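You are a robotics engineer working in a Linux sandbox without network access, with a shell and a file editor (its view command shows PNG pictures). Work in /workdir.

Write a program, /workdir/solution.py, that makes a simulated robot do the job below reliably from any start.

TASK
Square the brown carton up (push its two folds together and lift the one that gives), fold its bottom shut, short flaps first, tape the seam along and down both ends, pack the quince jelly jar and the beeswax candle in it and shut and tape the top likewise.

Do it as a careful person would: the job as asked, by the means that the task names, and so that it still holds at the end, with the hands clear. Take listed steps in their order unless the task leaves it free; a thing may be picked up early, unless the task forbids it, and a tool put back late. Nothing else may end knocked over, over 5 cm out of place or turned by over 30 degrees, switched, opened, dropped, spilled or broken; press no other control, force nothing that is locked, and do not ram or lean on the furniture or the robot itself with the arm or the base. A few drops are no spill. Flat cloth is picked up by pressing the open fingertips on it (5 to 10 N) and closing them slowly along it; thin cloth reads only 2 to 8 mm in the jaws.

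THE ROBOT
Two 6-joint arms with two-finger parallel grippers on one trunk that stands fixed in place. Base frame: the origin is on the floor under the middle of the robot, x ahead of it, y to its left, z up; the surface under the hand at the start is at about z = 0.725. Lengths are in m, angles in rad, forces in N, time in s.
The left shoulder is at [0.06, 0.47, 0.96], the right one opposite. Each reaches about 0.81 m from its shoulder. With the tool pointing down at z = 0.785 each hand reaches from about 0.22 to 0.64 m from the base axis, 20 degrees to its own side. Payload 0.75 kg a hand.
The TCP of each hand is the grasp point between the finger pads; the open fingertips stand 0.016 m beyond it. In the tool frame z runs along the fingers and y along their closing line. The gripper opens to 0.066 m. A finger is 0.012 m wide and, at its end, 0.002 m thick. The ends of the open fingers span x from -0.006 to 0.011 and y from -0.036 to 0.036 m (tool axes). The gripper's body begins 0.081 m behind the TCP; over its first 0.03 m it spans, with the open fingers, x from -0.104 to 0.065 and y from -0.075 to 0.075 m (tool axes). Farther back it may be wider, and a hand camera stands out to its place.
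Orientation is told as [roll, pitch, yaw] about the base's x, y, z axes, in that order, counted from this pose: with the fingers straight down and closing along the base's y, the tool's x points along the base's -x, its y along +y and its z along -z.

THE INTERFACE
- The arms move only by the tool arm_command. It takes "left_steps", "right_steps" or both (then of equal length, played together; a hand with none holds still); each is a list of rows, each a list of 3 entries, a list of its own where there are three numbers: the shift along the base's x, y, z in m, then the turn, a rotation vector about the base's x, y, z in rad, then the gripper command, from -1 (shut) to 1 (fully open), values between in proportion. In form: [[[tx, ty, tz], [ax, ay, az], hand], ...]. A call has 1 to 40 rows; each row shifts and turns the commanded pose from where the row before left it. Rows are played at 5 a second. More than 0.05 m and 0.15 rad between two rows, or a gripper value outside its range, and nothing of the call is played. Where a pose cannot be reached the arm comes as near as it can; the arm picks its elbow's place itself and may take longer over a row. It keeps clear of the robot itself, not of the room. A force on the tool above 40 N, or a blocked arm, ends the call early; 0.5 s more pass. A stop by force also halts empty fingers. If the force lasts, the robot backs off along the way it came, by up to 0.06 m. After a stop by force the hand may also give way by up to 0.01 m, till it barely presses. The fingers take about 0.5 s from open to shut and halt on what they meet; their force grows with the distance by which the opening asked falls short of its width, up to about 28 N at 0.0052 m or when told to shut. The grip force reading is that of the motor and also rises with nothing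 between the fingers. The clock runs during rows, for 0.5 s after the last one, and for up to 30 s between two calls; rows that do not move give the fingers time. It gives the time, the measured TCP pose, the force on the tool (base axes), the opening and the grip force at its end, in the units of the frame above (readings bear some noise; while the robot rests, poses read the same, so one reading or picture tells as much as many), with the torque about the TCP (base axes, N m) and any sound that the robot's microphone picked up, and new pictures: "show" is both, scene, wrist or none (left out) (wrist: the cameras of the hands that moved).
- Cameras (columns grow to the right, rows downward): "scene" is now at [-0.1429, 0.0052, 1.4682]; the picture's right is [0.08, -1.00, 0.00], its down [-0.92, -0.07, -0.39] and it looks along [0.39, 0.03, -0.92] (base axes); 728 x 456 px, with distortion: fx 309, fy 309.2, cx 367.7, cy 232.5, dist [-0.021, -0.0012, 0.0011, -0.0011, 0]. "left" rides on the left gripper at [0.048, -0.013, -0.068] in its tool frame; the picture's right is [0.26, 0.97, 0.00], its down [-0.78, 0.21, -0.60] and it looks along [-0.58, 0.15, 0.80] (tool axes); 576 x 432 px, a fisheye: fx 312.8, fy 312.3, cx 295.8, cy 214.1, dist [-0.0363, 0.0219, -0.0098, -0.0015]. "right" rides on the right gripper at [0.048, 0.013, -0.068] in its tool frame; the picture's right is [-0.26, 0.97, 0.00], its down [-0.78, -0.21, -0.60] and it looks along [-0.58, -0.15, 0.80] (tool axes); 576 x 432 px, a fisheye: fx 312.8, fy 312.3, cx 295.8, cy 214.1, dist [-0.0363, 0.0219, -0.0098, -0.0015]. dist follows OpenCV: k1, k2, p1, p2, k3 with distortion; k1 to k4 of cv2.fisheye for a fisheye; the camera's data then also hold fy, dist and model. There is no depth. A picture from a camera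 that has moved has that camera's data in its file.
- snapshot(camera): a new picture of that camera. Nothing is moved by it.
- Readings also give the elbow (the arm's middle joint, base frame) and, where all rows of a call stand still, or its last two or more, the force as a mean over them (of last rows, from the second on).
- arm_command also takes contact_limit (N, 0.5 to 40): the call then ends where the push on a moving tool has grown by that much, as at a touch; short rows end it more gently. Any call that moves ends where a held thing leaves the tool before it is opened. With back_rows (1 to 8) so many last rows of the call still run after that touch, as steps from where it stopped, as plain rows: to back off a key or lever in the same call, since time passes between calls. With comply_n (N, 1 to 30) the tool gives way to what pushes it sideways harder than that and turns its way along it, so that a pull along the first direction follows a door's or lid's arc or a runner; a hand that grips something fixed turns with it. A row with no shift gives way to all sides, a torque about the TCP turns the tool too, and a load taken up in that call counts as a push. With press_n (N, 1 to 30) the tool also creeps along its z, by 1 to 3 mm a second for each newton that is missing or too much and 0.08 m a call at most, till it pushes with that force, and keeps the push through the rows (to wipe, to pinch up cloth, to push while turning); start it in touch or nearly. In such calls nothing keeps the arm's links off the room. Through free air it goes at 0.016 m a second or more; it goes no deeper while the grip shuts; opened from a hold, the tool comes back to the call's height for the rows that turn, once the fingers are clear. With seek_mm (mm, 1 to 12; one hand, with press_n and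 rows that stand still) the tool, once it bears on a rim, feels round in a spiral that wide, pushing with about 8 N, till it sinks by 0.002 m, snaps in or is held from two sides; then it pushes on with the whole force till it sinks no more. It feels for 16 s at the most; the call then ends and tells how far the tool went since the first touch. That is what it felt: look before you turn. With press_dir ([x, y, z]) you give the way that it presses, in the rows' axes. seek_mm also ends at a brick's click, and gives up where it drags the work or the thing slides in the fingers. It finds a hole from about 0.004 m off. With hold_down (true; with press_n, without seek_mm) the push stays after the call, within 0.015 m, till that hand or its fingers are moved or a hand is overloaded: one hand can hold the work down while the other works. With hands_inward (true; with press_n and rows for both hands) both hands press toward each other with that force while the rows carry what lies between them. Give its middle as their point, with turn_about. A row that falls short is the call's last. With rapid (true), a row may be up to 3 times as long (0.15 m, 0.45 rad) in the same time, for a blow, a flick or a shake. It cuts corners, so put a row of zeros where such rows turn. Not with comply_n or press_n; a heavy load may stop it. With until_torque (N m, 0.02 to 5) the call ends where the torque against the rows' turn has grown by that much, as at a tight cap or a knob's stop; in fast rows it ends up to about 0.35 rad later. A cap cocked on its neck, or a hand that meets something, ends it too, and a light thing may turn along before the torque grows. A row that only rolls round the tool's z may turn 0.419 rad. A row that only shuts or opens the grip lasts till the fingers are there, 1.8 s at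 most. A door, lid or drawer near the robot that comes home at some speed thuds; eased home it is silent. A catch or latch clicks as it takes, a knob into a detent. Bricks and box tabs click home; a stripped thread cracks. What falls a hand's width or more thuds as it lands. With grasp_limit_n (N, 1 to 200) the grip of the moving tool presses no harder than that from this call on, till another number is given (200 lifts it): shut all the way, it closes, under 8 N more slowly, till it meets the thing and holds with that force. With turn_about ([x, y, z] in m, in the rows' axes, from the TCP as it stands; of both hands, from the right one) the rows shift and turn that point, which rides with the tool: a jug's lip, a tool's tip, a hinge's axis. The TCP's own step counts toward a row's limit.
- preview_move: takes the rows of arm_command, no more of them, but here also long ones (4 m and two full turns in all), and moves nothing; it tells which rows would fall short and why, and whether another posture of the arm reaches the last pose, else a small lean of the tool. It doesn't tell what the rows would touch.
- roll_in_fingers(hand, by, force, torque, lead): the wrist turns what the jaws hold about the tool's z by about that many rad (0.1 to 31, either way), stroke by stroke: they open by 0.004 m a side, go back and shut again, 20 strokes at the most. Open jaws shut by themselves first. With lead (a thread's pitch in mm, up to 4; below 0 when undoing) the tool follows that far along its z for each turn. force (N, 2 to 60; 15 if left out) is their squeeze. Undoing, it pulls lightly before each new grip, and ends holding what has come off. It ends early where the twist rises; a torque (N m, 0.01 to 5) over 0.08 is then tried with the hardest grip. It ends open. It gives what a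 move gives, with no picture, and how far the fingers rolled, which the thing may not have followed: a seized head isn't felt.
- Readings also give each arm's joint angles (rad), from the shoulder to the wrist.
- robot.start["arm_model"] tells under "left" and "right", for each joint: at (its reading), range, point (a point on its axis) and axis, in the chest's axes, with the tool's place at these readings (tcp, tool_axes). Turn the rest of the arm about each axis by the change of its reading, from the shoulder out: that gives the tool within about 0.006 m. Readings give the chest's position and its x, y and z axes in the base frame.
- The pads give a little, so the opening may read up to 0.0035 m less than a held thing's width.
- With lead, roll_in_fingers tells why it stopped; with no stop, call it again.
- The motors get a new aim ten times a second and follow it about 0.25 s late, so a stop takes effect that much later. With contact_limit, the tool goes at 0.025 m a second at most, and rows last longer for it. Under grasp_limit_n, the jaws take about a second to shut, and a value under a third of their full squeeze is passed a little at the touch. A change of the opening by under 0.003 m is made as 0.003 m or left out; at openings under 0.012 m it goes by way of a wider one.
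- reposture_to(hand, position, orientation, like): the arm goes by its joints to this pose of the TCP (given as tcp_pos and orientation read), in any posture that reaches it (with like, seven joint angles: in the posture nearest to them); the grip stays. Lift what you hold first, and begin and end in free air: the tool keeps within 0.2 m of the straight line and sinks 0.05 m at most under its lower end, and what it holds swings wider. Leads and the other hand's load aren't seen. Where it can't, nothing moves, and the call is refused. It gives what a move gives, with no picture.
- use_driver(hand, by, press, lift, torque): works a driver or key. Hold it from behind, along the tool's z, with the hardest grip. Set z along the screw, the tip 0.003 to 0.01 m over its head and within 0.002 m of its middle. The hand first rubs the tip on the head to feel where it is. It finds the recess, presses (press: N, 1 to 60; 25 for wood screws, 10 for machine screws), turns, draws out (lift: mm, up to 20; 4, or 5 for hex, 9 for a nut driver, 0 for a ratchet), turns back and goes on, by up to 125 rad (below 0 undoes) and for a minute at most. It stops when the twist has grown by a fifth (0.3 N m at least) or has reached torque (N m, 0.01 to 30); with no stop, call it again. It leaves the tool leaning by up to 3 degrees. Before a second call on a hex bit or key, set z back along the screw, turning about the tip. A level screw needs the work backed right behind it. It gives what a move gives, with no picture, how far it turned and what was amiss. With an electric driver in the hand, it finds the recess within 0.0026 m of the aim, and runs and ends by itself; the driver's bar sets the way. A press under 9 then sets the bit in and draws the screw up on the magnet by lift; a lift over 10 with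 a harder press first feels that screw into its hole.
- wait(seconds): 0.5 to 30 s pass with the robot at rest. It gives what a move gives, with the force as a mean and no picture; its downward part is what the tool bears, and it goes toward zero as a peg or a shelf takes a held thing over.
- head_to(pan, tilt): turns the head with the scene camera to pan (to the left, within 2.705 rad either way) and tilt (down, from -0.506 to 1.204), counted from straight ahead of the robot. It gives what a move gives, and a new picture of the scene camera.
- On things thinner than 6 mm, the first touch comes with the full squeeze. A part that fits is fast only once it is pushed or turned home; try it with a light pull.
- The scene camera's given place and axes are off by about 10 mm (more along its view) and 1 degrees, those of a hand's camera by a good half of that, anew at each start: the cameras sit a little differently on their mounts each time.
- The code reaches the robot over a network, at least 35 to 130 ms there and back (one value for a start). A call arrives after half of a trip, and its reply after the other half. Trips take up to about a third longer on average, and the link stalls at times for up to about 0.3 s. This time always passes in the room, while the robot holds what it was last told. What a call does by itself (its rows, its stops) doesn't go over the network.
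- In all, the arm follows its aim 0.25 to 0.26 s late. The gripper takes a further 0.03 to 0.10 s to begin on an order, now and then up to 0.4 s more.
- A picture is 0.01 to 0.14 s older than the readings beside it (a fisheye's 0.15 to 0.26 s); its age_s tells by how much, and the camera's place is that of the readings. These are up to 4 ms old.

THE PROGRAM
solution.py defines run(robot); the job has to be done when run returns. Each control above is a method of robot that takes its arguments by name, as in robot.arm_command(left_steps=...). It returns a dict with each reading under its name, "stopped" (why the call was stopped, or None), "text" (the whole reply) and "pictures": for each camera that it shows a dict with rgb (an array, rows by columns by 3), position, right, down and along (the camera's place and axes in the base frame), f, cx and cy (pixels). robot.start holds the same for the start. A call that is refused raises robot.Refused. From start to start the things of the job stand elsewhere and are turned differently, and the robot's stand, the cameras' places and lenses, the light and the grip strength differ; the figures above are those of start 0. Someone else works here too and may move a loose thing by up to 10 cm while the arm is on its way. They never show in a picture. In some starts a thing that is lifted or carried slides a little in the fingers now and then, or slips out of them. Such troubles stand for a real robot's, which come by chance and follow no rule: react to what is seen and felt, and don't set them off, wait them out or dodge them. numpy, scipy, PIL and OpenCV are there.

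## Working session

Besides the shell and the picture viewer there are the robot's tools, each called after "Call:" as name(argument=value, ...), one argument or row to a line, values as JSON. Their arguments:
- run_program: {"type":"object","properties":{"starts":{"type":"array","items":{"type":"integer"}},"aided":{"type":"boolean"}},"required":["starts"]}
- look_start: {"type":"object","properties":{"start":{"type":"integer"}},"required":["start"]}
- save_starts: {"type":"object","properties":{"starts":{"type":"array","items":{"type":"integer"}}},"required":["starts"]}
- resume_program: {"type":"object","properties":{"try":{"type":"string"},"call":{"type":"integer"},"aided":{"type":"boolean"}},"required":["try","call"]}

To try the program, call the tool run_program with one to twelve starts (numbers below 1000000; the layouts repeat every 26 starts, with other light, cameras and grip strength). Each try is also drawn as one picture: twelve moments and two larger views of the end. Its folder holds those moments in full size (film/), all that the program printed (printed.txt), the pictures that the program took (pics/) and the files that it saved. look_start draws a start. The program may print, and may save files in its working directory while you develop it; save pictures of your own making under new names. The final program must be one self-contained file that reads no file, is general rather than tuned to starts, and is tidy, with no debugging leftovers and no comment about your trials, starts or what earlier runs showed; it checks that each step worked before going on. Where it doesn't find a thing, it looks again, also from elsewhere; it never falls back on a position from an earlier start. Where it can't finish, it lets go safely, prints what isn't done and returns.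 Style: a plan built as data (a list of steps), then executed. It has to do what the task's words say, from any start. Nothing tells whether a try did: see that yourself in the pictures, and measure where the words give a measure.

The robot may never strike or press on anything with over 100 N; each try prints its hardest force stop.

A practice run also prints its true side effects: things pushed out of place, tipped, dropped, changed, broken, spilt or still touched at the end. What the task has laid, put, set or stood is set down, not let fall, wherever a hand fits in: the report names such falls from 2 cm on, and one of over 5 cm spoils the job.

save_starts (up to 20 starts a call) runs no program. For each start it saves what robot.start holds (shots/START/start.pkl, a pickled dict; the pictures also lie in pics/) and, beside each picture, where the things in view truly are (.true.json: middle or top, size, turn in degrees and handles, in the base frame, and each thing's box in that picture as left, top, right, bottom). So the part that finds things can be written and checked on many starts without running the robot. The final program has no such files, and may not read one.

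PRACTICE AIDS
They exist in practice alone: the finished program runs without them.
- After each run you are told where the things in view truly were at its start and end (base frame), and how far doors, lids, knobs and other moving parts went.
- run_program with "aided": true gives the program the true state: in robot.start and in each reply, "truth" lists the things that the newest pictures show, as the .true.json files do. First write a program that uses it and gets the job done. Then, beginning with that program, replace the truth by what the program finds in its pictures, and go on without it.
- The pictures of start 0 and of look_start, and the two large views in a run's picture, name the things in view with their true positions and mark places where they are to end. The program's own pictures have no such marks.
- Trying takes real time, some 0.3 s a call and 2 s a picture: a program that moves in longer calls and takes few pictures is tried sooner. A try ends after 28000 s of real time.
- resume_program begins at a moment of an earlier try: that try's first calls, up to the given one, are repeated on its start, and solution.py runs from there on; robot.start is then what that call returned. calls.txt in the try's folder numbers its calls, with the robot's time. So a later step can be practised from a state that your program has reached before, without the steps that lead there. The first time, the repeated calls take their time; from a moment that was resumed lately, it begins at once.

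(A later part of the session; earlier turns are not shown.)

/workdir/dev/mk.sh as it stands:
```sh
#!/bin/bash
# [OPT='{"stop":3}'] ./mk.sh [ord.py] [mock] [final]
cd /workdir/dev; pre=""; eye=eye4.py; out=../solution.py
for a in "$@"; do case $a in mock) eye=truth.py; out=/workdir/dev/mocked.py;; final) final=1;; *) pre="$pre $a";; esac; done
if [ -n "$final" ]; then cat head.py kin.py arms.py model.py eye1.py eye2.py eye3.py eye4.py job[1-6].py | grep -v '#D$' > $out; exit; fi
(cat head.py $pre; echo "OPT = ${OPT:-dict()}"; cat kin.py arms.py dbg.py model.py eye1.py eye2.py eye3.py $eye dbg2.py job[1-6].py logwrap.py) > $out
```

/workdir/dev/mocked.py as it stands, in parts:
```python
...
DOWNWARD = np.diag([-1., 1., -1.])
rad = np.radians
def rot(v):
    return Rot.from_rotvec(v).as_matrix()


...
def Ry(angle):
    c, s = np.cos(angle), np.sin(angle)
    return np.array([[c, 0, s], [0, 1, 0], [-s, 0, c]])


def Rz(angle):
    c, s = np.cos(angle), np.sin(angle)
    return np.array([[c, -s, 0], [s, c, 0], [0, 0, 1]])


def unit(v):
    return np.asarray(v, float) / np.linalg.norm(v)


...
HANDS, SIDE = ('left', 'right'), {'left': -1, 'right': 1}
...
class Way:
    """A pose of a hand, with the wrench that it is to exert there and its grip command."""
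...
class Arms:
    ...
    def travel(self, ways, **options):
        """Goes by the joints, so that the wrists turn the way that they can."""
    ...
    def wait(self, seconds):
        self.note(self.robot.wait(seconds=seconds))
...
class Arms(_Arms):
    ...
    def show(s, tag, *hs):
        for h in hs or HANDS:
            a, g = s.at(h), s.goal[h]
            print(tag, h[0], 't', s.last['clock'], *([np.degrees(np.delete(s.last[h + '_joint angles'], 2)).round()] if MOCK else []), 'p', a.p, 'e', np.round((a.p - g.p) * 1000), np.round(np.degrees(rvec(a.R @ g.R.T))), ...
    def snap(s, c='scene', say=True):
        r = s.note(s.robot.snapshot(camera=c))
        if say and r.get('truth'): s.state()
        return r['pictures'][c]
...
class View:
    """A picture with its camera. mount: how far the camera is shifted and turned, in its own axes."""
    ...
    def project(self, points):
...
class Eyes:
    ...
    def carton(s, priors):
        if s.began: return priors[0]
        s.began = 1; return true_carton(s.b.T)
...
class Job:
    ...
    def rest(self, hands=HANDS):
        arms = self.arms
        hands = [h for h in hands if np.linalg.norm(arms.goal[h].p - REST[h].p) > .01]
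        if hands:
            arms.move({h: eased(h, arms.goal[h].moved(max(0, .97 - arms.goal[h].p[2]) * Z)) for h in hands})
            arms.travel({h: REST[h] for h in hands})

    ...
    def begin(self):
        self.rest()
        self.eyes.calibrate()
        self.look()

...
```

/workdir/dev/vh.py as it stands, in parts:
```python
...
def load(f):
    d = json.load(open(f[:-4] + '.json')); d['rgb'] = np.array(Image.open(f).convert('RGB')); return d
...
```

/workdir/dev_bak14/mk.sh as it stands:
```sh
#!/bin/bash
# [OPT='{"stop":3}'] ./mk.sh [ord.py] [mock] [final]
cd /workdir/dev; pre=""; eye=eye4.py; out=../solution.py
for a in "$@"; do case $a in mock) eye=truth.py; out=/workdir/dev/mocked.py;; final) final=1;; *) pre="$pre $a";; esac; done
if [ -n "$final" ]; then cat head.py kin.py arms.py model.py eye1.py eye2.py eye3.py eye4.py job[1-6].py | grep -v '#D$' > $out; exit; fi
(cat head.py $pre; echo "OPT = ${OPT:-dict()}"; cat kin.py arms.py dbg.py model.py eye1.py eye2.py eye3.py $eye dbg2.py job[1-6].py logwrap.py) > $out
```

```bash
cd /workdir/dev; cat > t45.py <<'EOF'
"""true pose of the hand cameras from the true boxes"""
from vh import *
import itertools
np.set_printoptions(precision=1, suppress=True, linewidth=200)
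C8 = np.array(list(itertools.product((-.5, .5), repeat=3)))
def pose_err(pic, things):
    things = [t for t in things if 'box' in t and 'size' in t and len(t['size']) == 3 and t.get('tilt') == 0 and t['name'] != 'carton leaflet']
    P = [np.array(t['centre']) + (C8 * t['size']) @ Rz(rad(t['yaw'])).T for t in things]
    pic = dict(pic, rgb=np.zeros((9, 9, 3)))
    def f(m):
        v = View(pic, m); o = []
        for t, p in zip(things, P):
            uv = (v.project(p) + .5) * 3 - .5; o += list(np.r_[uv.min(0), uv.max(0)] - t['box'])
        return np.r_[o, m[:3] / .01]
    r = least_squares(f, np.zeros(6), loss='soft_l1'); A = View(pic, np.zeros(6)).axes
    return A @ r.x[:3] * 1e3, np.degrees(A @ r.x[3:]), len(things), np.sqrt(np.mean(r.fun ** 2))
if __name__ == '__main__':
    for n in sorted(map(int, os.listdir('/workdir/shots')))[:30]:
        o = []
        for h in HANDS:
            f = f'/workdir/shots/{n}/pics/000_{h}.png'; p, a, k, e = pose_err(load(f), json.load(open(f[:-4] + '.true.json'))['things'])
            o += [h[0], p.round(), a, k, '%.1f' % e]
        print(n, *o)
EOF
python3 t45.py | tr -s ' '
```

```text
0 l [-6. 54. -1.] [-7.8 -3.3 -0.5] 4 4.7 r [40. 86. -8.] [-5.6 4.5 -3.9] 4 12.4
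1 l [ 5. 95. -50.] [-15.5 0.4 -3.5] 4 12.5 r [ 49. 99. -31.] [-8.2 3.8 0.6] 4 11.7
2 l [-1. 11. 9.] [-5.5 2.3 5.2] 4 7.8 r [-55. 92. -9.] [-4.3 -6. -5.3] 3 5.6
3 l [-3. 72. -3.] [-15.6 -2. 5.9] 4 12.6 r [14. 53. 2.] [-4.6 -4. 6.8] 3 4.9
4 l [41. -4. 32.] [-2.6 8.5 6. ] 5 13.0 r [ 54. 105. -36.] [-9. 5.5 -2.2] 4 11.9
5 l [ -6. 50. -35.] [-13.6 -1.9 2.5] 4 11.5 r [ 17. 89. -27.] [-8.5 2.5 -3.7] 4 11.7
6 l [ -5. 36. -17.] [-8.1 -3.1 1.2] 4 6.5 r [ 23. 111. -35.] [-10. -3.3 -0.4] 4 11.7
7 l [ -6. 21. -15.] [-4.7 -1.7 5.5] 4 16.7 r [-24. 82. -24.] [-8. -7.8 -1.5] 4 7.3
8 l [21. 18. 22.] [ 1.7 1. -3.4] 4 5.3 r [-51. 83. -28.] [-9.2 -9.3 -6.9] 3 7.7
9 l [ 2. 44. 34.] [-12.2 3.8 15.1] 4 10.6 r [ 16. 107. -40.] [-10.4 0. -3.4] 4 14.0
10 l [-12. 41. 6.] [-10.3 1.6 6.3] 4 7.6 r [34. 91. -0.] [-7. 2.5 -2.5] 4 8.7
11 l [ 0. -12. 17.] [-2.5 -0.4 8.2] 4 9.1 r [ -7. 176. -49.] [-16.3 -6. -2.5] 4 7.4
12 l [19. -2. 30.] [-1.3 4.1 3.1] 4 6.9 r [ 2. 171. -37.] [-15.9 -5.5 -3.6] 4 6.6
13 l [ 8. 23. 20.] [-4.6 -0.3 -0.6] 5 23.8 r [ 30. 152. -23.] [-13.2 3.9 -5. ] 4 9.1
14 l [ 2. -15. -4.] [0.4 0.8 9.8] 4 14.3 r [-29. 99. -29.] [-8. -9.8 -1.1] 4 10.2
15 l [ 4. 40. 17.] [-4.2 1. -3.6] 4 5.4 r [-110. 100. -46.] [ -5.6 -15.1 -9.8] 3 7.5
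16 l [-6. 25. 10.] [-4.3 0.8 -0.6] 5 21.6 r [ 48. 138. -38.] [-12.7 0.7 -0.4] 4 11.5
17 l [26. -2. 22.] [1.5 6.3 6.4] 4 8.8 r [11. 71. 9.] [-5.3 0.5 -1.3] 4 12.0
18 l [17. 10. 23.] [-6.2 3. 4.7] 4 21.1 r [-126. 53. -87.] [ -0.7 -20.3 -6.3] 3 8.6
19 l [ 2. -4. -19.] [-2.3 -1.6 -0.1] 4 16.9 r [-52. 149. -58.] [-15.4 -11.2 0.7] 4 10.5
20 l [ 12. -23. -0.] [7.1 1. 1.8] 4 16.5 r [ 3. 122. -36.] [-11.7 -2.7 -2.3] 4 11.1
21 l [ 6. 1. 18.] [ 4.1 -1.2 3.3] 4 10.7 r [ 19. 153. -47.] [-17.8 -3.1 -6.3] 4 15.1
22 l [-11. 20. 8.] [-1.2 -2.8 2. ] 5 15.0 r [-11. 139. -20.] [-17.4 -9.2 5.3] 4 15.3
23 l [-5. 43. 0.] [-12.4 0.1 3.1] 4 9.2 r [ 28. 118. -57.] [-8.5 1.5 -2. ] 4 15.2
24 l [-8. 58. -9.] [-6.8 -1. 3.2] 4 15.4 r [-31. 119. -12.] [-13.5 -6.2 -0.5] 4 6.9
25 l [ -9. -2. -10.] [ 0.3 -0.3 1.5] 4 15.5 r [ 41. 68. -12.] [-3. 6.9 0.6] 4 10.2
```

```bash
cd /workdir/dev; cat > exp_cal.py <<'EOF'
def experiment(job):
    job.begin(); arms = job.arms; c = job.carton.c
    for h in HANDS:
        s = -SIDE[h]
        for fwd, side, yaw, dist in ((0, 0, 0, .3), (-25, 0, -50, .3), (20, 0, -60, .36), (-20, 30, -20, .3), (-30, -30, -30, .3), (10, -35, -60, .33), (-55, 0, 0, .3), (-30, 0, -100, .3)):
            R = rot(-s * rad(side) * X) @ Rz(s * rad(yaw)) @ Ry(-rad(fwd)) @ DOWNWARD
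            p = c - dist * R @ unit([-.58, s * .15, .8]) - R @ [.048, -s * .013, -.068]
            p[2] = max(p[2], .92 if p[0] < .27 else .88)
            try:
                arms.travel({h: Way(p, R)}); arms.wait(.5); arms.snap(h, False); arms.show('cal', h)
            except Trouble as t: print('skip', fwd, side, yaw, t)
        job.rest()
EOF
OPT='{"stop":0,"pre":"experiment(job)"}' ./mk.sh exp_cal.py mock; NEAR=.02 python3 mock.py ../shots/7 | cut -c1-110; OPT='{"stop":0,"pre":"experiment(job)"}' ./mk.sh exp_cal.py; cat data.py
```

```text
cal l t 9.1 [68. 47. 45. -0. 89. 68.] p [ 0.27  -0.047  0.916] e [ 0. -0. -4.] [0. 0. 0.] F [0.3, 0.5, -0.3] o
cal l t 11.6 [57. 48. 38.  4. 98.  8.] p [0.342 0.001 0.935] e [ 0. -0. -4.] [ 0.  0. -0.] F [0.3, 0.5, -0.3] 
cal l t 14.1 [ 59.  -5. 126.   1.  38.  -2.] p [0.246 0.163 0.922] e [-1.  1.  2.] [-0. -0. -0.] F [0.3, 0.5, 
cal l t 16.4 [44. 26. 87. 32. 69.  7.] p [0.329 0.079 0.908] e [ 1. -1. -3.] [0. 1. 0.] F [0.3, 0.5, -0.3] op 
cal l t 18.5 [61. 53. 38.  9. 66. 42.] p [ 0.351 -0.117  0.904] e [-0. -0. -5.] [0. 0. 0.] F [0.3, 0.5, -0.3] 
cal l t 21.4 [ 71.  48.  39. -15. 108.   5.] p [0.274 0.003 0.949] e [-1.  2.  5.] [ 0. -0. -0.] F [0.3, 0.5, 
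cal l t 25.9 [39. 56. 40. 50. 74. 53.] p [ 0.456 -0.034  0.922] e [ -0.   1. -10.] [1. 1. 0.] F [0.3, 0.5, -0.
cal l t 31.8 [ 64.  48.  39. -21.  99. -42.] p [0.364 0.019 0.947] e [-1.  2.  5.] [ 0. -0. -0.] F [0.3, 0.5, 
cal r t 41.3 [67. 39. 58. -0. 83. 67.] p [0.27  0.018 0.916] e [ 0.  1. -4.] [-0.  0. -0.] F [1.2, 0.2, -0.1] 
cal r t 43.8 [ 56.  49.  38.   3. 105.   7.] p [ 0.343 -0.028  0.935] e [ 0.  0. -4.] [-0.  0.  0.] F [1.2, 0.
cal r t 46.3 [ 55. -10. 131.   2.  38.  -7.] p [ 0.246 -0.192  0.922] e [-0. -2.  2.] [ 0. -0.  0.] F [1.2, 0.
cal r t 48.6 [41. 23. 93. 32. 68.  3.] p [ 0.329 -0.107  0.908] e [ 1.  1. -3.] [-0.  1. -0.] F [1.2, 0.2, -0.
cal r t 50.7 [60. 52. 39.  7. 72. 41.] p [0.352 0.09  0.905] e [-0.  0. -5.] [-0.  0. -0.] F [1.2, 0.2, -0.1] 
cal r t 53.6 [ 70.  50.  37. -15. 115.   4.] p [ 0.276 -0.027  0.94 ] e [ 0.  0. -4.] [-1.  0.  0.] F [1.2, 0.
cal r t 57.9 [36. 56. 37. 48. 81. 53.] p [0.458 0.008 0.928] e [ 2.  1. -4.] [-0.  0. -0.] F [1.2, 0.2, -0.1] 
cal r t 63.6 [ 62.  48.  40. -21. 105. -44.] p [ 0.365 -0.046  0.946] e [-1. -2.  5.] [-0. -0.  0.] F [1.2, 0.
==== STEP 0 begin t 68.8
"""Pictures of a run, with their step, truth and the hands' readings."""
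import pickle, glob, os, numpy as np, json
from PIL import Image
def pics(run, cam='scene'):
    d = glob.glob('/workdir/runs/' + run + '*')[0]
    L = pickle.load(open(d + '/log.pkl', 'rb')); S = pickle.load(open(d + '/states.pkl', 'rb'))
    ends = sorted((t, v['after']) for t, v in S.items() if 'after' in v)
    cache = d + f'/sums_{cam}.pkl'
    if not os.path.exists(cache): pickle.dump({int(np.asarray(Image.open(f).convert('RGB'), np.int64).sum()): f for f in glob.glob(d + f'/pics/*_{cam}.png')}, open(cache, 'wb'))
    sums = pickle.load(open(cache, 'rb')); out = []; last = None
    for i, (n, kw, r) in enumerate(L):
        if 'left_tcp_pos' in r: last = r
        p = r.get('pictures', {}).get(cam)
        if p and p['rgb'] in sums:
            t = last['clock']
            out.append(dict(file=sums[p['rgb']], call=n, kw=kw, t=t, step=next((s for e, s in ends if e >= t), '?'), last=last,
                            truth={x['name'].replace('brown carton ', ''): x for x in r.get('truth') or []}))
    return out
```

```bash
cd /workdir/dev && wc -l head.py kin.py arms.py model.py eye1.py eye2.py eye3.py eye4.py job1.py job2.py job3.py job4.py job5.py job6.py && cat mk.sh && cat exp_cal.py
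```

```text
   13 head.py
   72 kin.py
  200 arms.py
   76 model.py
   86 eye1.py
  164 eye2.py
  132 eye3.py
   91 eye4.py
   89 job1.py
  226 job2.py
   82 job3.py
  240 job4.py
  137 job5.py
   53 job6.py
 1661 total
#!/bin/bash
# [OPT='{"stop":3}'] ./mk.sh [ord.py] [mock] [final]
cd /workdir/dev; pre=""; eye=eye4.py; out=../solution.py
for a in "$@"; do case $a in mock) eye=truth.py; out=/workdir/dev/mocked.py;; final) final=1;; *) pre="$pre $a";; esac; done
if [ -n "$final" ]; then cat head.py kin.py arms.py model.py eye1.py eye2.py eye3.py eye4.py job[1-6].py | grep -v '#D$' > $out; exit; fi
(cat head.py $pre; echo "OPT = ${OPT:-dict()}"; cat kin.py arms.py dbg.py model.py eye1.py eye2.py eye3.py $eye dbg2.py job[1-6].py logwrap.py) > $out
def experiment(job):
    job.begin(); arms = job.arms; c = job.carton.c
    for h in HANDS:
        s = -SIDE[h]
        for fwd, side, yaw, dist in ((0, 0, 0, .3), (-25, 0, -50, .3), (20, 0, -60, .36), (-20, 30, -20, .3), (-30, -30, -30, .3), (10, -35, -60, .33), (-55, 0, 0, .3), (-30, 0, -100, .3)):
            R = rot(-s * rad(side) * X) @ Rz(s * rad(yaw)) @ Ry(-rad(fwd)) @ DOWNWARD
            p = c - dist * R @ unit([-.58, s * .15, .8]) - R @ [.048, -s * .013, -.068]
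            p[2] = max(p[2], .92 if p[0] < .27 else .88)
            try:
                arms.travel({h: Way(p, R)}); arms.wait(.5); arms.snap(h, False); arms.show('cal', h)
            except Trouble as t: print('skip', fwd, side, yaw, t)
        job.rest()
```

```bash
cd /workdir/dev && cat head.py kin.py arms.py model.py
```

```text
"""Squares a flat carton up, folds and tapes its bottom, packs a jar and a candle in it, and shuts and tapes its top.

The things are found by fitting models of their edges and colours to the pictures. The work itself is the list PLAN.
"""
from collections import Counter, namedtuple
from contextlib import suppress

import cv2
import numpy as np
from scipy.optimize import least_squares
from scipy.spatial import cKDTree
from scipy.spatial.transform import Rotation as Rot

X, Y, Z = np.eye(3)
DOWNWARD = np.diag([-1., 1., -1.])
rad = np.radians


def rot(v):
    return Rot.from_rotvec(v).as_matrix()


def rvec(R):
    return Rot.from_matrix(R).as_rotvec()


def Ry(angle):
    c, s = np.cos(angle), np.sin(angle)
    return np.array([[c, 0, s], [0, 1, 0], [-s, 0, c]])


def Rz(angle):
    c, s = np.cos(angle), np.sin(angle)
    return np.array([[c, -s, 0], [s, c, 0], [0, 0, 1]])


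def unit(v):
    return np.asarray(v, float) / np.linalg.norm(v)


def clipped(v, limit):
    return v * min(1., limit / max(np.linalg.norm(v), 1e-9))


def frame(z, y):
    z = unit(z)
    y = unit(y - z * (y @ z))
    return np.column_stack([np.cross(y, z), y, z])


HANDS, SIDE = ('left', 'right'), {'left': -1, 'right': 1}
SHOULDER = {h: np.array([.06, -SIDE[h] * .47, .96]) for h in HANDS}
UPPER_ARM, FOREARM, HAND = np.array([.06, 0, .3]), .3, .2
RANGE = np.array([[-3.054, 3.054], [-1.815, 1.2217], [.035, 3.1067], [-3.054, 3.054], [-1.8326, 2.199], [-3.054, 3.054]])
STIFFNESS = np.array([70., 250, 250, 80, 120, 15])
DRAG, FRICTION = np.array([[.001, .012, .008, .003, .004, .005], [.5, .7, .9, .15, .7, .04]])
MOST_LAG = .105  # of the first joint behind its aim; with more, the arm counts as blocked


def links(hand, q):
    """The tool's place and axes, and the Jacobian."""
    side, shoulder = SIDE[hand], SHOULDER[hand]
    A = Rz(side * q[0])
    B = A @ Ry(q[1])
    C = B @ Ry(q[2])
    D = C @ Rz(side * q[3])
    R = D @ Ry(q[4]) @ Rz(side * q[5])
    elbow = shoulder + B @ UPPER_ARM
    wrist = elbow + FOREARM * C[:, 2]
    p = wrist + HAND * R[:, 2]
    axes = np.array([side * Z, A[:, 1], A[:, 1], side * C[:, 2], D[:, 1], side * R[:, 2]])
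    return p, R, np.c_[np.cross(axes, p - np.array([shoulder, shoulder, elbow, elbow, wrist, wrist])), axes].T


def postures(hand, p, R):
    """The joint angles that reach a pose with the elbow up, for either bend of the wrist."""
    side, wrist, upper = SIDE[hand], p - HAND * R[:, 2] - SHOULDER[hand], np.linalg.norm(UPPER_ARM)
    cosine = (wrist @ wrist - upper ** 2 - FOREARM ** 2) / (2 * upper * FOREARM)
    if abs(cosine) > 1:
        return []
    bearing, bend, crook = np.arctan2(wrist[1], wrist[0]), np.arccos(cosine), np.arctan2(UPPER_ARM[0], UPPER_ARM[2])
    lean = np.arctan2(np.hypot(*wrist[:2]), wrist[2]) - np.arctan2(FOREARM * np.sin(bend), upper + FOREARM * cosine)
    M = (Rz(bearing) @ Ry(lean + bend)).T @ R
    return [np.array([side * bearing, lean - crook, bend + crook, side * np.arctan2(s * M[1, 2], s * M[0, 2]),
                      s * np.arccos(np.clip(M[2, 2], -1, 1)), side * np.arctan2(s * M[2, 1], -s * M[2, 0])]) for s in (1, -1)]


class Trouble(Exception):
    """A step did not work."""


def demand(condition, otherwise):
    if not condition:
        raise Trouble(otherwise)


class Way:
    """A pose of a hand, with the wrench that it is to exert there and its grip command."""

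    def __init__(self, p, R, force=(0, 0, 0), grip=None, torque=(0, 0, 0)):
        self.p, self.R, self.grip = np.array(p, float), R, grip
        self.wrench = np.r_[force, torque].astype(float)

    def moved(self, shift=0., force=(0, 0, 0), grip=None):
        return Way(self.p + shift, self.R, force, grip)

    def toward(self, other, k):
        mix = self.wrench + k * (other.wrench - self.wrench)
        R = rot(k * rvec(other.R @ self.R.T)) @ self.R
        return Way(self.p + k * (other.p - self.p), R, mix[:3], other.grip, mix[3:])

    @property
    def tip(self):
        return self.p + .016 * self.R[:, 2]


def tip_at(point, R, force=(0, 0, 0), grip=None):
    return Way(point - .016 * R[:, 2], R, force, grip)


def eased(hand, way, reach=.58):
    """The same place, with the tool leaning toward its shoulder as far as the reach demands."""
    R = way.R
    for _ in range(90):
        wrist = way.tip - .216 * R[:, 2] - SHOULDER[hand]
        if np.linalg.norm(wrist) <= reach:
            break
        R = rot(.015 * unit(np.cross(R[:, 2], wrist))) @ R
    return Way(way.tip - .016 * R[:, 2], R, way.wrench[:3], way.grip, way.wrench[3:])


def allowed_postures(hand, way):
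    allowed = [q for q in postures(hand, way.p, way.R) if np.all((RANGE[:, 0] < q) & (q < RANGE[:, 1]))]
    demand(allowed, f'the {hand} hand cannot reach {np.round(way.p, 3)}')
    return allowed


def next_posture(hand, way, before):
    q = min(allowed_postures(hand, way), key=lambda q: np.abs(q - before).sum())
    demand(np.abs(q - before).max() < .8, f'the {hand} wrist would have to flip')
    return q


class Arms:
    """Moves the hands along poses, leading the soft joints by their friction and their load."""

    def __init__(self, robot):
        self.robot, self.last, self.sounds = robot, robot.start, []
        self.order, self.goal, self.q, self.lead, self.trim = {}, {}, {}, {}, {}
        self.grip, self.load = dict.fromkeys(HANDS, 1.), dict.fromkeys(HANDS)
        for h in HANDS:
            self.resync(h)

    def note(self, reply):
        if 'left_tcp_pos' in reply:
            self.last = reply
        self.sounds += str(reply.get('heard') or '').replace(',', ' ').split()
        return reply

    def at(self, h):
        return Way(self.last[h + '_tcp_pos'], Rot.from_euler('xyz', self.last[h + '_orientation']).as_matrix() @ DOWNWARD)

    def opening(self, h):
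        return self.last[h + '_opening']

    def holds(self, h):
        return self.grip[h] < 0 and self.opening(h) > .0015

    def push(self, h, point, way):
        """The force that a point of the hand's load exerts along a way, told by the joints with the least friction."""
        at, (weight, centre) = self.at(h), self.load[h]
        joints = links(h, np.delete(self.last[h + '_joint angles'], 2))[2].T / FRICTION[:, None]
        lever = joints @ np.r_[way, np.cross(point - at.p, way)]
        felt = np.r_[self.last[h + '_ft_force'], self.last[h + '_ft_torque']] + weight * np.r_[Z, np.cross(at.R @ centre, Z)]
        return -lever @ joints @ felt / (lever @ lever)

    def resync(self, h):
        """Starts afresh from where the hand stands."""
        self.order[h] = self.goal[h] = self.at(h)
        self.q[h], self.lead[h], self.trim[h] = np.delete(self.last[h + '_joint angles'], 2), np.zeros(6), np.zeros(6)

    def absorb_trim(self, h):
        """Keeps a share of the last trim for good: it tells of an offset of the commanded pose."""
        d = .6 * self.trim[h]
        self.order[h] = Way(self.order[h].p - d[:3], rot(-d[3:]) @ self.order[h].R)
        self.trim[h] = np.zeros(6)

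    def row(self, h, way):
        q = next_posture(h, way, self.q[h])
        self.lead[h] = np.clip(self.lead[h] + 8 * (q - self.q[h]), -DRAG, DRAG)
        wrench = way.wrench.copy()
        if self.load[h] is not None:
            weight, centre = self.load[h]
            wrench += weight * np.r_[Z, np.cross(way.R @ centre, Z)]
        J = links(h, q)[2]
        give = J.T @ wrench / STIFFNESS
        d = self.trim[h] + J @ (self.lead[h] + give * min(1., MOST_LAG / max(abs(give[0]), 1e-9)))
        shift = clipped(way.p + d[:3] - self.order[h].p, .0495)
        turn = clipped(rvec(rot(d[3:]) @ way.R @ self.order[h].R.T), .149)
        self.order[h] = Way(self.order[h].p + shift, rot(turn) @ self.order[h].R)
        self.goal[h], self.q[h] = way, q
        if way.grip is not None:
            self.grip[h] = float(way.grip)
        return [shift.tolist(), turn.tolist(), self.grip[h]]

    def move(self, ways, step=.03, turn=.11, keep_trim=False, **options):
        """ways: for each hand a Way or a list of them. Tells whether a contact_limit ended it."""
        ways = {h: [self.goal[h]] + (w if isinstance(w, list) else [w]) for h, w in ways.items()}
        fine = {h: [] for h in ways}
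        for legs in zip(*[zip(w, w[1:]) for w in ways.values()]):
            n = max(max(np.linalg.norm(b.p - a.p) / step, np.linalg.norm(rvec(b.R @ a.R.T)) / turn,
                        np.linalg.norm(b.wrench[:3] - a.wrench[:3]) / (400 * step)) for a, b in legs)
            n = max(1, int(np.ceil(n - 1e-6)))
            for h, (a, b) in zip(ways, legs):
                fine[h] += [eased(h, a.toward(b, k / n), .59) for k in range(1, n + 1)]
        for h in ways:
            q = self.q[h]
            for way in fine[h]:
                q = next_posture(h, way, q)
            if not keep_trim:
                self.absorb_trim(h)
        count = len(fine[h])
        for i in range(0, count, 40):
            rows = {h + '_steps': [self.row(h, way) for way in fine[h][i:i + 40]] for h in ways}
            reply = self.note(self.robot.arm_command(**rows, **options))
            why = reply['stopped'] or ('out of reach' if 'out of reach' in reply['text'] else None)
            if why:
                for h in ways:
                    self.resync(h)
                demand('contact_limit' in options and 'left the tool' not in why, why)
                return True
        return False

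    def settle(self, hands, within=.002, tries=3):
        """Trims the command till the hands, in free air, stand at their goals."""
        for _ in range(tries):
            off = [h for h in hands if np.linalg.norm(self.at(h).p - self.goal[h].p) > within]
            if not off:
                return
            for h in off:
                at, goal, J = self.at(h), self.goal[h], links(h, self.q[h])[2]
                miss = np.r_[clipped(goal.p - at.p, .015), clipped(rvec(goal.R @ at.R.T), .06)]
                turn = np.linalg.solve(J.T @ J + 1e-4 * np.eye(6), J.T @ miss)
                back = (turn * self.lead[h] < 0) & (np.abs(turn) > .002)
                self.lead[h] = np.where(back, .3 * self.lead[h], self.lead[h])
                self.trim[h] = self.trim[h] + .9 * miss
            self.move({h: self.goal[h] for h in off}, keep_trim=True)

    def place(self, ways, within=.002, **options):
        self.move(ways, **options)
        self.settle(ways, within)

    def travel(self, ways, **options):
        """Goes by the joints, so that the wrists turn the way that they can."""
        ways = {h: eased(h, way, .59) for h, way in ways.items()}
        ends = {h: allowed_postures(h, way)[0] for h, way in ways.items()}
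        n = 1 + int(max(np.abs(q - self.q[h]).max() for h, q in ends.items()) / .25)
        legs = {h: [Way(*links(h, self.q[h] + (q - self.q[h]) * k / n)[:2], grip=ways[h].grip) for k in range(1, n)] + [ways[h]]
                for h, q in ends.items()}
        self.move(legs, **options)

    def shift(self, h, shift, **options):
        return self.move({h: self.goal[h].moved(shift)}, **options)

    def touch(self, hands, level):
        """Lowers the hands till they meet something, which is expected with the fingertips at that level.
        A stop far above it may be the joints' friction, and is tried again harder. Tells the level met."""
        for limit in (4, 7, 10):
            drop = self.goal[hands[0]].tip[2] - level + .022
            demand(self.move({h: self.goal[h].moved(-drop * Z) for h in hands}, step=.004, contact_limit=limit), 'nothing was felt beneath the hand')
            met = self.at(hands[0]).tip[2]
            if met < level + .011:
                break
        demand(met < level + .03, 'something is in the way of the hand')
        return met

    def set_grip(self, grips, rows=4, **options):
        self.grip.update(grips)
        steps = {h + '_steps': [[[0, 0, 0], [0, 0, 0], float(g)]] * rows for h, g in grips.items()}
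        if self.note(self.robot.arm_command(**steps, **options))['stopped']:
            for h in grips:
                self.resync(h)

    def wait(self, seconds):
        self.note(self.robot.wait(seconds=seconds))


TABLE, TRAY = .725, .73
LONG, WIDE, WALL, FLAP, CARD = .2, .129, .101, .066, .0035
ROLLER, CELL = .012, LONG / 12
OPEN, SHORT_FOLDED, CREASED, SHUT = rad([[0, 0, 0, 0], [106, 106, 0, 0], [103, 103, 53, 53], [103, 103, 90, 90]])
HEIGHT = {'inverted': FLAP + WALL / 2, 'upright': .002 + WALL / 2}
JAR, CANDLE = 'quince jelly jar', 'beeswax candle'
ITEM_HEIGHT = {JAR: .066, CANDLE: .061}
# The gun's frame: the origin in its roller, x away from its handle, z up when it lies.
GUN_GRIP, GUN_NOSE, GUN_MASS = np.array([[-.2, .034, -.007], [.01, .034, -.029], [-.125, .045, 0]])


def heading(yaw):
    return np.array([np.cos(yaw), np.sin(yaw), 0.])


def wrapped(angle):
    return (angle + np.pi) % (2 * np.pi) - np.pi


class Carton:
    """The carton lying, inverted or upright: its middle c, the way u of its long walls, d of its short walls
    and t of the end that is worked on. flaps: how far that end's left, right, near and far flaps are folded.
    taped: that end is or, if it lies, its far end."""

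    def __init__(self, stance, x, y, yaw, angle=np.pi / 2, flaps=OPEN, taped=False):
        self.stance, self.x, self.y, self.yaw, self.angle = stance, x, y, yaw, angle
        self.flaps, self.taped = flaps, taped
        self.u = heading(yaw)
        if stance == 'lying':
            self.d, self.t = np.cos(angle) * self.u + np.sin(angle) * Z, np.cross(self.u, Z)
            self.c = np.array([x, y, TABLE + CARD / 2 + WIDE / 2 * np.sin(angle)])
        else:
            self.d, self.t = heading(yaw + angle), Z
            self.c = np.array([x, y, TABLE + HEIGHT[stance]])
        self.top, self.row = self.c + WALL / 2 * self.t, np.r_[x, y, yaw, angle, self.flaps[1:]]

    def but(self, **changes):
        names = 'stance', 'x', 'y', 'yaw', 'angle', 'flaps', 'taped'
        return Carton(**{**{name: getattr(self, name) for name in names}, **changes})

    def toward(self, other, k):
        return self.but(**{n: getattr(self, n) + k * (getattr(other, n) - getattr(self, n)) for n in ('x', 'y', 'yaw', 'angle')})

    def off(self, other):
        return np.linalg.norm(self.c - other.c) + .1 * abs(self.yaw - other.yaw)

    def fold(self, hand):
        return self.c + SIDE[hand] * (LONG / 2 * self.u + WIDE / 2 * self.d)

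    def on_seam(self, ahead, up=0.):
        """Where the roller's middle is when it rolls on the seam, so far toward the near end."""
        return self.top - ahead * self.u + (CARD / 2 + ROLLER + up) * Z

    def on_end(self, side, down):
        return self.top + side * (LONG / 2 + CARD + ROLLER) * self.u - down * Z


class Spot:
    """Where a thing is: the foot of the jar or the candle, or the middle and the yaw of the lying gun."""

    def __init__(self, p, yaw=0.):
        self.p, self.yaw = p, yaw

    def off(self, other):
        return max(np.linalg.norm(self.p - other.p), .08 * abs(wrapped(self.yaw - other.yaw)))

    def toward(self, other, k):
        return Spot(self.p + k * (other.p - self.p), self.yaw + k * (other.yaw - self.yaw))

    def point(self, of_gun):
        return self.p + Rz(self.yaw) @ (of_gun - GUN_MASS)

    def turned(self, yaw, about):
        return Spot(self.point(about) - Rz(yaw) @ (about - GUN_MASS), yaw)
```

```bash
cd /workdir/dev && cat job1.py job2.py
```

```text
REST = {h: Way([.35, -SIDE[h] * .42, .98], DOWNWARD) for h in HANDS}


def squaring_room(flat, low, tall):
    """The room round the flat carton, and the room for the hands at its folds."""
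    rim = [(a, b) for a in np.linspace(-.168, .168, 17) for b in (-.117, .117)]
    rim += [(a, b) for a in (-.168, .168) for b in np.linspace(-.1, .1, 11)]
    hands = [(a, b) for a in (-.2, -.23, -.26, -.295) for b in (-.03, 0, .03)] + [(a, b) for a in (.2, .235) for b in (-.02, .02)]
    axes = np.array([flat.u, flat.t])[:, :2]
    return low.query(flat.c[:2] + np.array(rim) @ axes)[0].min(), tall.query(flat.c[:2] + np.array(hands) @ axes)[0].min()


def strongest_push(flat):
    """The force with which both soft shoulders can push the folds together."""
    return MOST_LAG * STIFFNESS[0] / max(abs(np.cross(flat.fold(h) - SHOULDER[h], flat.u)[2]) for h in HANDS)


def squaring_place(flat, force, low, tall):
    """Where the flat carton has room to be squared with that force and, if it can be, then taken by its near flaps."""
    low, tall = cKDTree(low), cKDTree(tall)
    ranked = []
    for x, y, yaw in grid(np.arange(.35, .455, .01), np.arange(-.08, .045, .01), rad(np.arange(-110, -69, 5))):
        place = flat.but(x=x, y=y, yaw=yaw)
        rim, hands = squaring_room(place, low, tall)
        cramped = 10 * max(0, .012 - rim) + 10 * max(0, .025 - hands)
        nearest = x - .045 * np.cos(yaw) - .1 * abs(np.cos(yaw))
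        cost = cramped + .06 * max(0, force - strongest_push(place)) + .5 * max(0, .44 - nearest) + .05 * flat.off(place)
        ranked.append((cost, len(ranked), place))
    at_start = squaring_room(flat, low, tall)[0]

    def with_the_way(entry):
        rim = min(squaring_room(flat.toward(entry[2], k), low, tall)[0] for k in (.2, .4, .6, .8))
        return entry[0] + 5 * max(0, min(.01, at_start) - rim)
    return min(sorted(ranked)[:60], key=with_the_way)[2]


TAPING = {'inverted': dict(x=.395, y=-.06, yaw=rad(-36)), 'upright': dict(x=.425, y=-.055, yaw=rad(-36))}


def carried(held, carton, place, lift):
    """The poses of hands that hold the standing carton, once it is at another place."""
    A = Rz(place.yaw - carton.yaw)
    return {h: Way(place.c + A @ (way.p - carton.c) + lift * Z, A @ way.R) for h, way in held.items()}


GUN_WEIGHT, SWIVEL, NEAR_LEAN, SQUEEZE = 4.4, 38, 54, 8
# The roller's push, at first and where the tape does not stick. A harder one on a wall would twist the gun in the hand.
SEAM_FORCES, WALL_FORCES = (7, 9, 11, 13), (4.6, 5.3, 6)


def gun_in_hand(swivel):
    """The gun's roller and axes in the tool's frame, when it has swivelled so many degrees between the pads."""
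    axes = (Ry(-rad(swivel)) @ Rz(np.pi) @ DOWNWARD).T
    return -axes @ GUN_GRIP, axes


def gun_raised(gun, angle, turn=0., lift=0.):
    """The gun's roller and axes, once it is tipped up over its nose from where it lies."""
    axes = Rz(gun.yaw + rad(turn)) @ Ry(rad(angle))
    return gun.point(GUN_NOSE) - axes @ GUN_NOSE + lift * (Z - .7 * X), axes


def gun_rolling(way, lean):
    """The gun's axes as it rolls along a level way, its handle leaning ahead."""
    down, across = -np.cos(rad(lean)) * Z - np.sin(rad(lean)) * way, np.cross(Z, way)
    return np.column_stack([down, np.cross(across, down), across])


def gun_bearing(gun):
    handle = gun.point(GUN_GRIP) - SHOULDER['right']
    return np.arctan2(handle[1], handle[0])


def unwound(gun):
    """The gun with its yaw counted from the middle of the wrist's range."""
    return Spot(gun.p, gun_bearing(gun) + wrapped(gun.yaw - gun_bearing(gun)))


def within_wrist(gun, about, spare=12):
    """The gun turned about a point of its own, till the wrist can reach the way that it lies."""
    return gun.turned(min(gun.yaw, gun_bearing(gun) - rad(spare)), about)


def holding(roller, axes, in_hand, force=(0, 0, 0), grip=None):
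    R = axes @ in_hand[1].T
    arm = R @ in_hand[0]
    return Way(roller - arm, R, force, grip, np.cross(arm, force))


def leaning(lean, toward, closing):
    """A tool that points down, and by lean toward a level direction."""
    return frame(np.sin(lean) * toward - np.cos(lean) * Z, closing)


def in_turn(stages):
    """From a list of poses for both hands to a list of poses for each."""
    return {h: [stage[h] for stage in stages] for h in stages[0]}


def strips(sounds):
    """How many pieces of tape have been heard to stick before the strip parted, between its partings and since."""
    return [part.count('rip') for part in ' '.join(sounds).split('snap')]


def rolled(hand, point, R):
    """Of the two rolls of a tool, the one that keeps its wrist from the limits."""
    def strain(R):
        way = eased(hand, tip_at(point, R))
        return abs(postures(hand, way.p, way.R)[0][5] - .5)
    return min((R, R @ Rz(np.pi)), key=strain)


class Job:
    def __init__(self, robot):
        self.arms = Arms(robot)
        self.eyes = Eyes(self.arms)
        self.carton, self.perhaps = Carton('lying', .42, 0., -np.pi / 2, rad(2)), []
        self.gun_home, self.gun_astray, self.in_hand = None, False, None
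        self.way_back, self.suspected, self.doubts = [], set(), []
        self.droop = dict.fromkeys(HANDS, 0.)  # how far the fingertips lie below their reading when the hand leans far over

    def verify(self, condition, otherwise):
        """What seems to have failed is done once more; the second time it is only noted."""
        if not condition:
            matter = self.carton.stance, otherwise
            again = matter in self.suspected
            self.suspected.add(matter)
            demand(again, otherwise)
            self.doubts.append(otherwise)

    def rest(self, hands=HANDS):
        arms = self.arms
        hands = [h for h in hands if np.linalg.norm(arms.goal[h].p - REST[h].p) > .01]
        if hands:
            arms.move({h: eased(h, arms.goal[h].moved(max(0, .97 - arms.goal[h].p[2]) * Z)) for h in hands})
            arms.travel({h: REST[h] for h in hands})

    def look(self, **changes):
        """Takes the hands away and finds the carton: as it is expected, or as it has perhaps turned out."""
        self.carton = self.carton.but(**changes)
        self.arms.world(carton=self.carton)  #D
        self.rest()
        self.carton, self.perhaps = self.eyes.carton([self.carton] + self.perhaps), []
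        self.arms.world(carton=self.carton)  #D
        return self.carton

    def approach(self, seen, poses, stayed, find):
        """Brings the hands to poses(seen), and anew if the thing has been moved meanwhile. Tells where it is."""
        confirmed = False
        for _ in range(4):
            self.arms.travel(poses(seen))
            if confirmed or stayed(seen):
                return seen
            before, seen = seen, find()
            confirmed = seen.off(before) < .006
        raise Trouble('a thing does not stay in one place')

    def hover(self, poses):
        return self.approach(self.carton, poses, self.eyes.carton_stayed, self.look)

    def begin(self):
        self.rest()
        self.eyes.calibrate()
        self.look()

    def drag_flat(self, place):
        arms = self.arms

        def on(flat, h, z, force=(0, 0, 0)):
            return tip_at(np.r_[(flat.c + SIDE[h] * .1 * flat.u)[:2], z], frame(-Z, -flat.u), force, -1)
        flat = self.hover(lambda flat: {h: on(flat, h, TABLE + .1) for h in HANDS})
        arms.place({h: on(flat, h, TABLE + .03) for h in HANDS}, .003)
        level = {h: arms.touch([h], TABLE + 2 * CARD) for h in HANDS}
        pull = {h: 2.5 * unit(on(place, h, 0).p - on(flat, h, 0).p + 1e-6) for h in HANDS}
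        arms.move({h: [on(flat, h, level[h], -6 * Z)] + [on(flat.toward(place, k), h, level[h], pull[h] - 6 * Z) for k in np.linspace(.05, 1, 6)]
                   + [on(place, h, level[h], -4 * Z), on(place, h, level[h] + .01), on(place, h, TABLE + .1)] for h in HANDS}, step=.012, turn=.06)
        self.look(x=place.x, y=place.y, yaw=place.yaw)

    def push_folds(self, lifts):
        """Pushes the two folds together and lifts the right one. lifts: the fingertips' heights over the table;
        it opens best where they meet the folds between the two layers."""
        arms = self.arms

        def poke(flat, h, point, force=(0, 0, 0), roll=0.):
            """The left hand pushes with its shut fingers, the right one with the outer of its open ones."""
            if h == 'left':
                R = leaning(rad(33 + 10 * roll), flat.u, -flat.u) @ Rz(roll * np.pi / 2)
                return tip_at(point + roll * (.006 * Z - .006 * flat.u), R, force, -1)
            R = leaning(rad(18), -flat.u, -flat.u)
            return tip_at(point + .033 * R[:, 1], R, force, 1)

        def beside(flat, h, out, z):
            return np.r_[(flat.fold(h) + SIDE[h] * out * flat.u)[:2], z]

        def tips():
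            return {h: arms.at(h).tip - (h == 'right') * .033 * arms.at(h).R[:, 1] for h in HANDS}

        def span():
            return np.linalg.norm(tips()['right'] - tips()['left'])
        if self.carton.angle < rad(12):
            self.carton = self.carton.but(angle=rad(2))
        flat = self.hover(lambda flat: {h: poke(flat, h, beside(flat, h, .012, TABLE + .11)) for h in HANDS})
        u, begun = flat.u, flat.angle
        arms.place({h: poke(flat, h, beside(flat, h, .016, TABLE + .024)) for h in HANDS}, .003, step=.02)
        over = {h: poke(flat, h, 0 * Z).tip[2] for h in HANDS}
        level = {h: arms.touch([h], TABLE + over[h]) - over[h] + lifts[h] for h in HANDS}
        self.droop = {h: np.clip(2 * (level[h] - lifts[h] - TABLE), -.012, .02) for h in HANDS}
        level['right'] += max(0, WIDE * np.sin(begun) - .016)
        print(level)  #D
        arms.place({h: poke(flat, h, beside(flat, h, .014, level[h])) for h in HANDS}, .001, step=.005)
        arms.show('ready')  #D
        down = {'left': .7 * Z, 'right': 0 * Z}
        arms.move({h: [poke(flat, h, beside(flat, h, out, level[h]), -SIDE[h] * force * u - down[h]) for out, force in ((.012, 0), (0, 1), (0, 6))]
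                   for h in HANDS}, step=.004)
        arms.show('pressed')  #D
        start, first_span = tips(), span()
        print('span', first_span)  #D

        def raised(angle, force, roll=0.):
            angle = max(rad(angle), begun)
            lift = WIDE * ((np.cos(angle) - np.cos(begun)) * u + (np.sin(angle) - np.sin(begun)) * Z)
            along = unit(LONG * u + WIDE * (np.cos(angle) * u + np.sin(angle) * Z))
            return {'left': poke(flat, 'left', np.r_[start['left'][:2], level['left']], force * (along @ u) * u - (1 - roll) * down['left'], roll),
                    'right': poke(flat, 'right', np.r_[start['right'][:2], level['right']] + lift, -force * along)}

        def gives():
            if MOCK: return True  #D
            if begun > rad(20):
                return True
            for angle, share in ((7, 1), (14, .95), (25, .83), (35, .6)):
                if abs(span() - LONG - WIDE) > .022:
                    return False
                arms.move(raised(angle, share * min(21, strongest_push(flat))), step=.008)
                arms.show(str(angle)); print(first_span - span())  #D
            return first_span - span() > .007
        gave = gives()
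        if gave:
            arms.move(in_turn([raised(48, 7), raised(60, 6), raised(62, 6, .5), raised(64, 6, 1)]), step=.008)
            arms.show('rolled')  #D
            arms.move(in_turn([raised(a, 6, 1) for a in (76, 88, 100)]), step=.008)
            arms.move(in_turn([raised(a, 5, 1) for a in (108, 115)]), step=.008)
            arms.show('up'); arms.snap()  #D
            arms.wait(6)
            arms.move(in_turn([raised(100, 3, 1), raised(85, 2, 1), raised(70, 0, 1)]), step=.008)
        else:
            arms.move({h: arms.at(h).moved(SIDE[h] * .005 * u) for h in HANDS}, step=.008)
        arms.move({h: [arms.goal[h].moved(SIDE[h] * .015 * u), arms.goal[h].moved(SIDE[h] * .02 * u + .1 * Z)] for h in HANDS}, step=.015)
        self.look(angle=rad(70) if gave else begun)

    def square(self):
        for force, left, right in ((18.5, .0015, .007), (21.5, .001, .006), (21.5, .0015, .0085), (21.5, .003, .007), (21.5, .001, .005)):
            if self.carton.angle > rad(52):
                return
            for _ in range(3 * int(self.carton.angle < rad(20))):
                place = squaring_place(self.carton, force, *self.eyes.clutter())
                if self.carton.off(place) < .014:
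                    break
                self.drag_flat(place)
            self.push_folds({'left': left, 'right': right})
            print('>> try', left, right, np.degrees(self.carton.angle).round())  #D
        demand(self.carton.angle > rad(52), 'the carton would not open')

    def nudge(self, place):
        """Pushes the lying carton by the near edge of its upper flap."""
        arms = self.arms

        def behind(tube, h, gap, up=0.):
            edge = tube.c + WIDE / 2 * tube.d + (WALL / 2 + FLAP + .01 + gap) * tube.t + SIDE[h] * .085 * tube.u
            return tip_at(edge + (up - .015) * Z, frame(-Z, -tube.u), grip=-1)
        tube = self.hover(lambda tube: {h: behind(tube, h, .015, .06) for h in HANDS})
        arms.place({h: behind(tube, h, .015) for h in HANDS}, .004)
        arms.move({h: [behind(tube.toward(place, k), h, 0) for k in np.linspace(0, 1, 5)] + [behind(place, h, .015), behind(place, h, .015, .06)]
                   for h in HANDS}, step=.01, turn=.06)
        self.look(x=place.x, y=place.y, yaw=place.yaw)

    def stand(self, stance):
        """Takes the lying carton by its near short flaps and stands it on its far end."""
        arms, goal = self.arms, Carton(stance, .33, 0., -np.pi / 2)
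        if self.carton.stance == stance:
            return
        for _ in range(3):
            tube = self.carton
            if tube.x - .1 * abs(np.cos(tube.yaw)) > .425:
                break
            self.nudge(tube.but(x=max(.445, tube.x + .02), yaw=-np.pi / 2))

        def pinch(tube, h, lean=50, deep=.032, up=-.024, c=None, turn=0.):
            R, A = leaning(rad(lean), -tube.t, -tube.u), rot(-turn * tube.u)
            tip = SIDE[h] * (LONG + CARD) / 2 * tube.u + (WALL / 2 + FLAP - deep) * tube.t + up * tube.d
            return tip_at((tube.c if c is None else c) + A @ tip, A @ R)
        tube = self.hover(lambda tube: {h: pinch(tube, h, 25, -.025, .015).moved(.09 * Z, grip=1) for h in HANDS})
        arms.place({h: pinch(tube, h, 25, -.025, .015) for h in HANDS}, .004)
        arms.place({h: [pinch(tube, h, *stage) for stage in ((28, -.012, .003), (32, 0, -.008), (39, .012, -.018), (45, .022, -.023), ())]
                    for h in HANDS}, .003, step=.01, turn=.06)
        arms.set_grip({h: -1 for h in HANDS}, 6, grasp_limit_n=200)
        arms.show('pinch')  #D
        demand(all(.001 < arms.opening(h) < .008 for h in HANDS), 'the flaps were missed')
        square, high = tube.but(angle=np.pi / 2), TABLE + .15

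        def lifted(k, z):
            middle = np.r_[(tube.c + k * (goal.c - tube.c))[:2], z]
            return {h: pinch(square.toward(square.but(yaw=goal.yaw), k), h, c=middle, turn=k * np.pi / 2) for h in HANDS}
        self.perhaps = [goal]
        arms.move(in_turn([lifted(0, square.c[2] + .03)] + [lifted(k, min(high, square.c[2] + .04 + .2 * k)) for k in np.linspace(.1, 1, 10)]),
                  step=.012, turn=.06)
        arms.place(lifted(1, min(high, goal.c[2] + .035)), .003, step=.012)
        arms.show('turned')  #D
        arms.touch(HANDS, lifted(1, goal.c[2])['left'].tip[2])
        arms.show('down')  #D
        arms.set_grip({h: .3 for h in HANDS})
        arms.move({h: eased(h, arms.goal[h].moved(.06 * Z - .02 * arms.goal[h].R[:, 2])) for h in HANDS}, step=.015)
        self.carton, self.perhaps = goal, [tube]
        demand(self.look().stance == stance, 'the carton did not stand')
```

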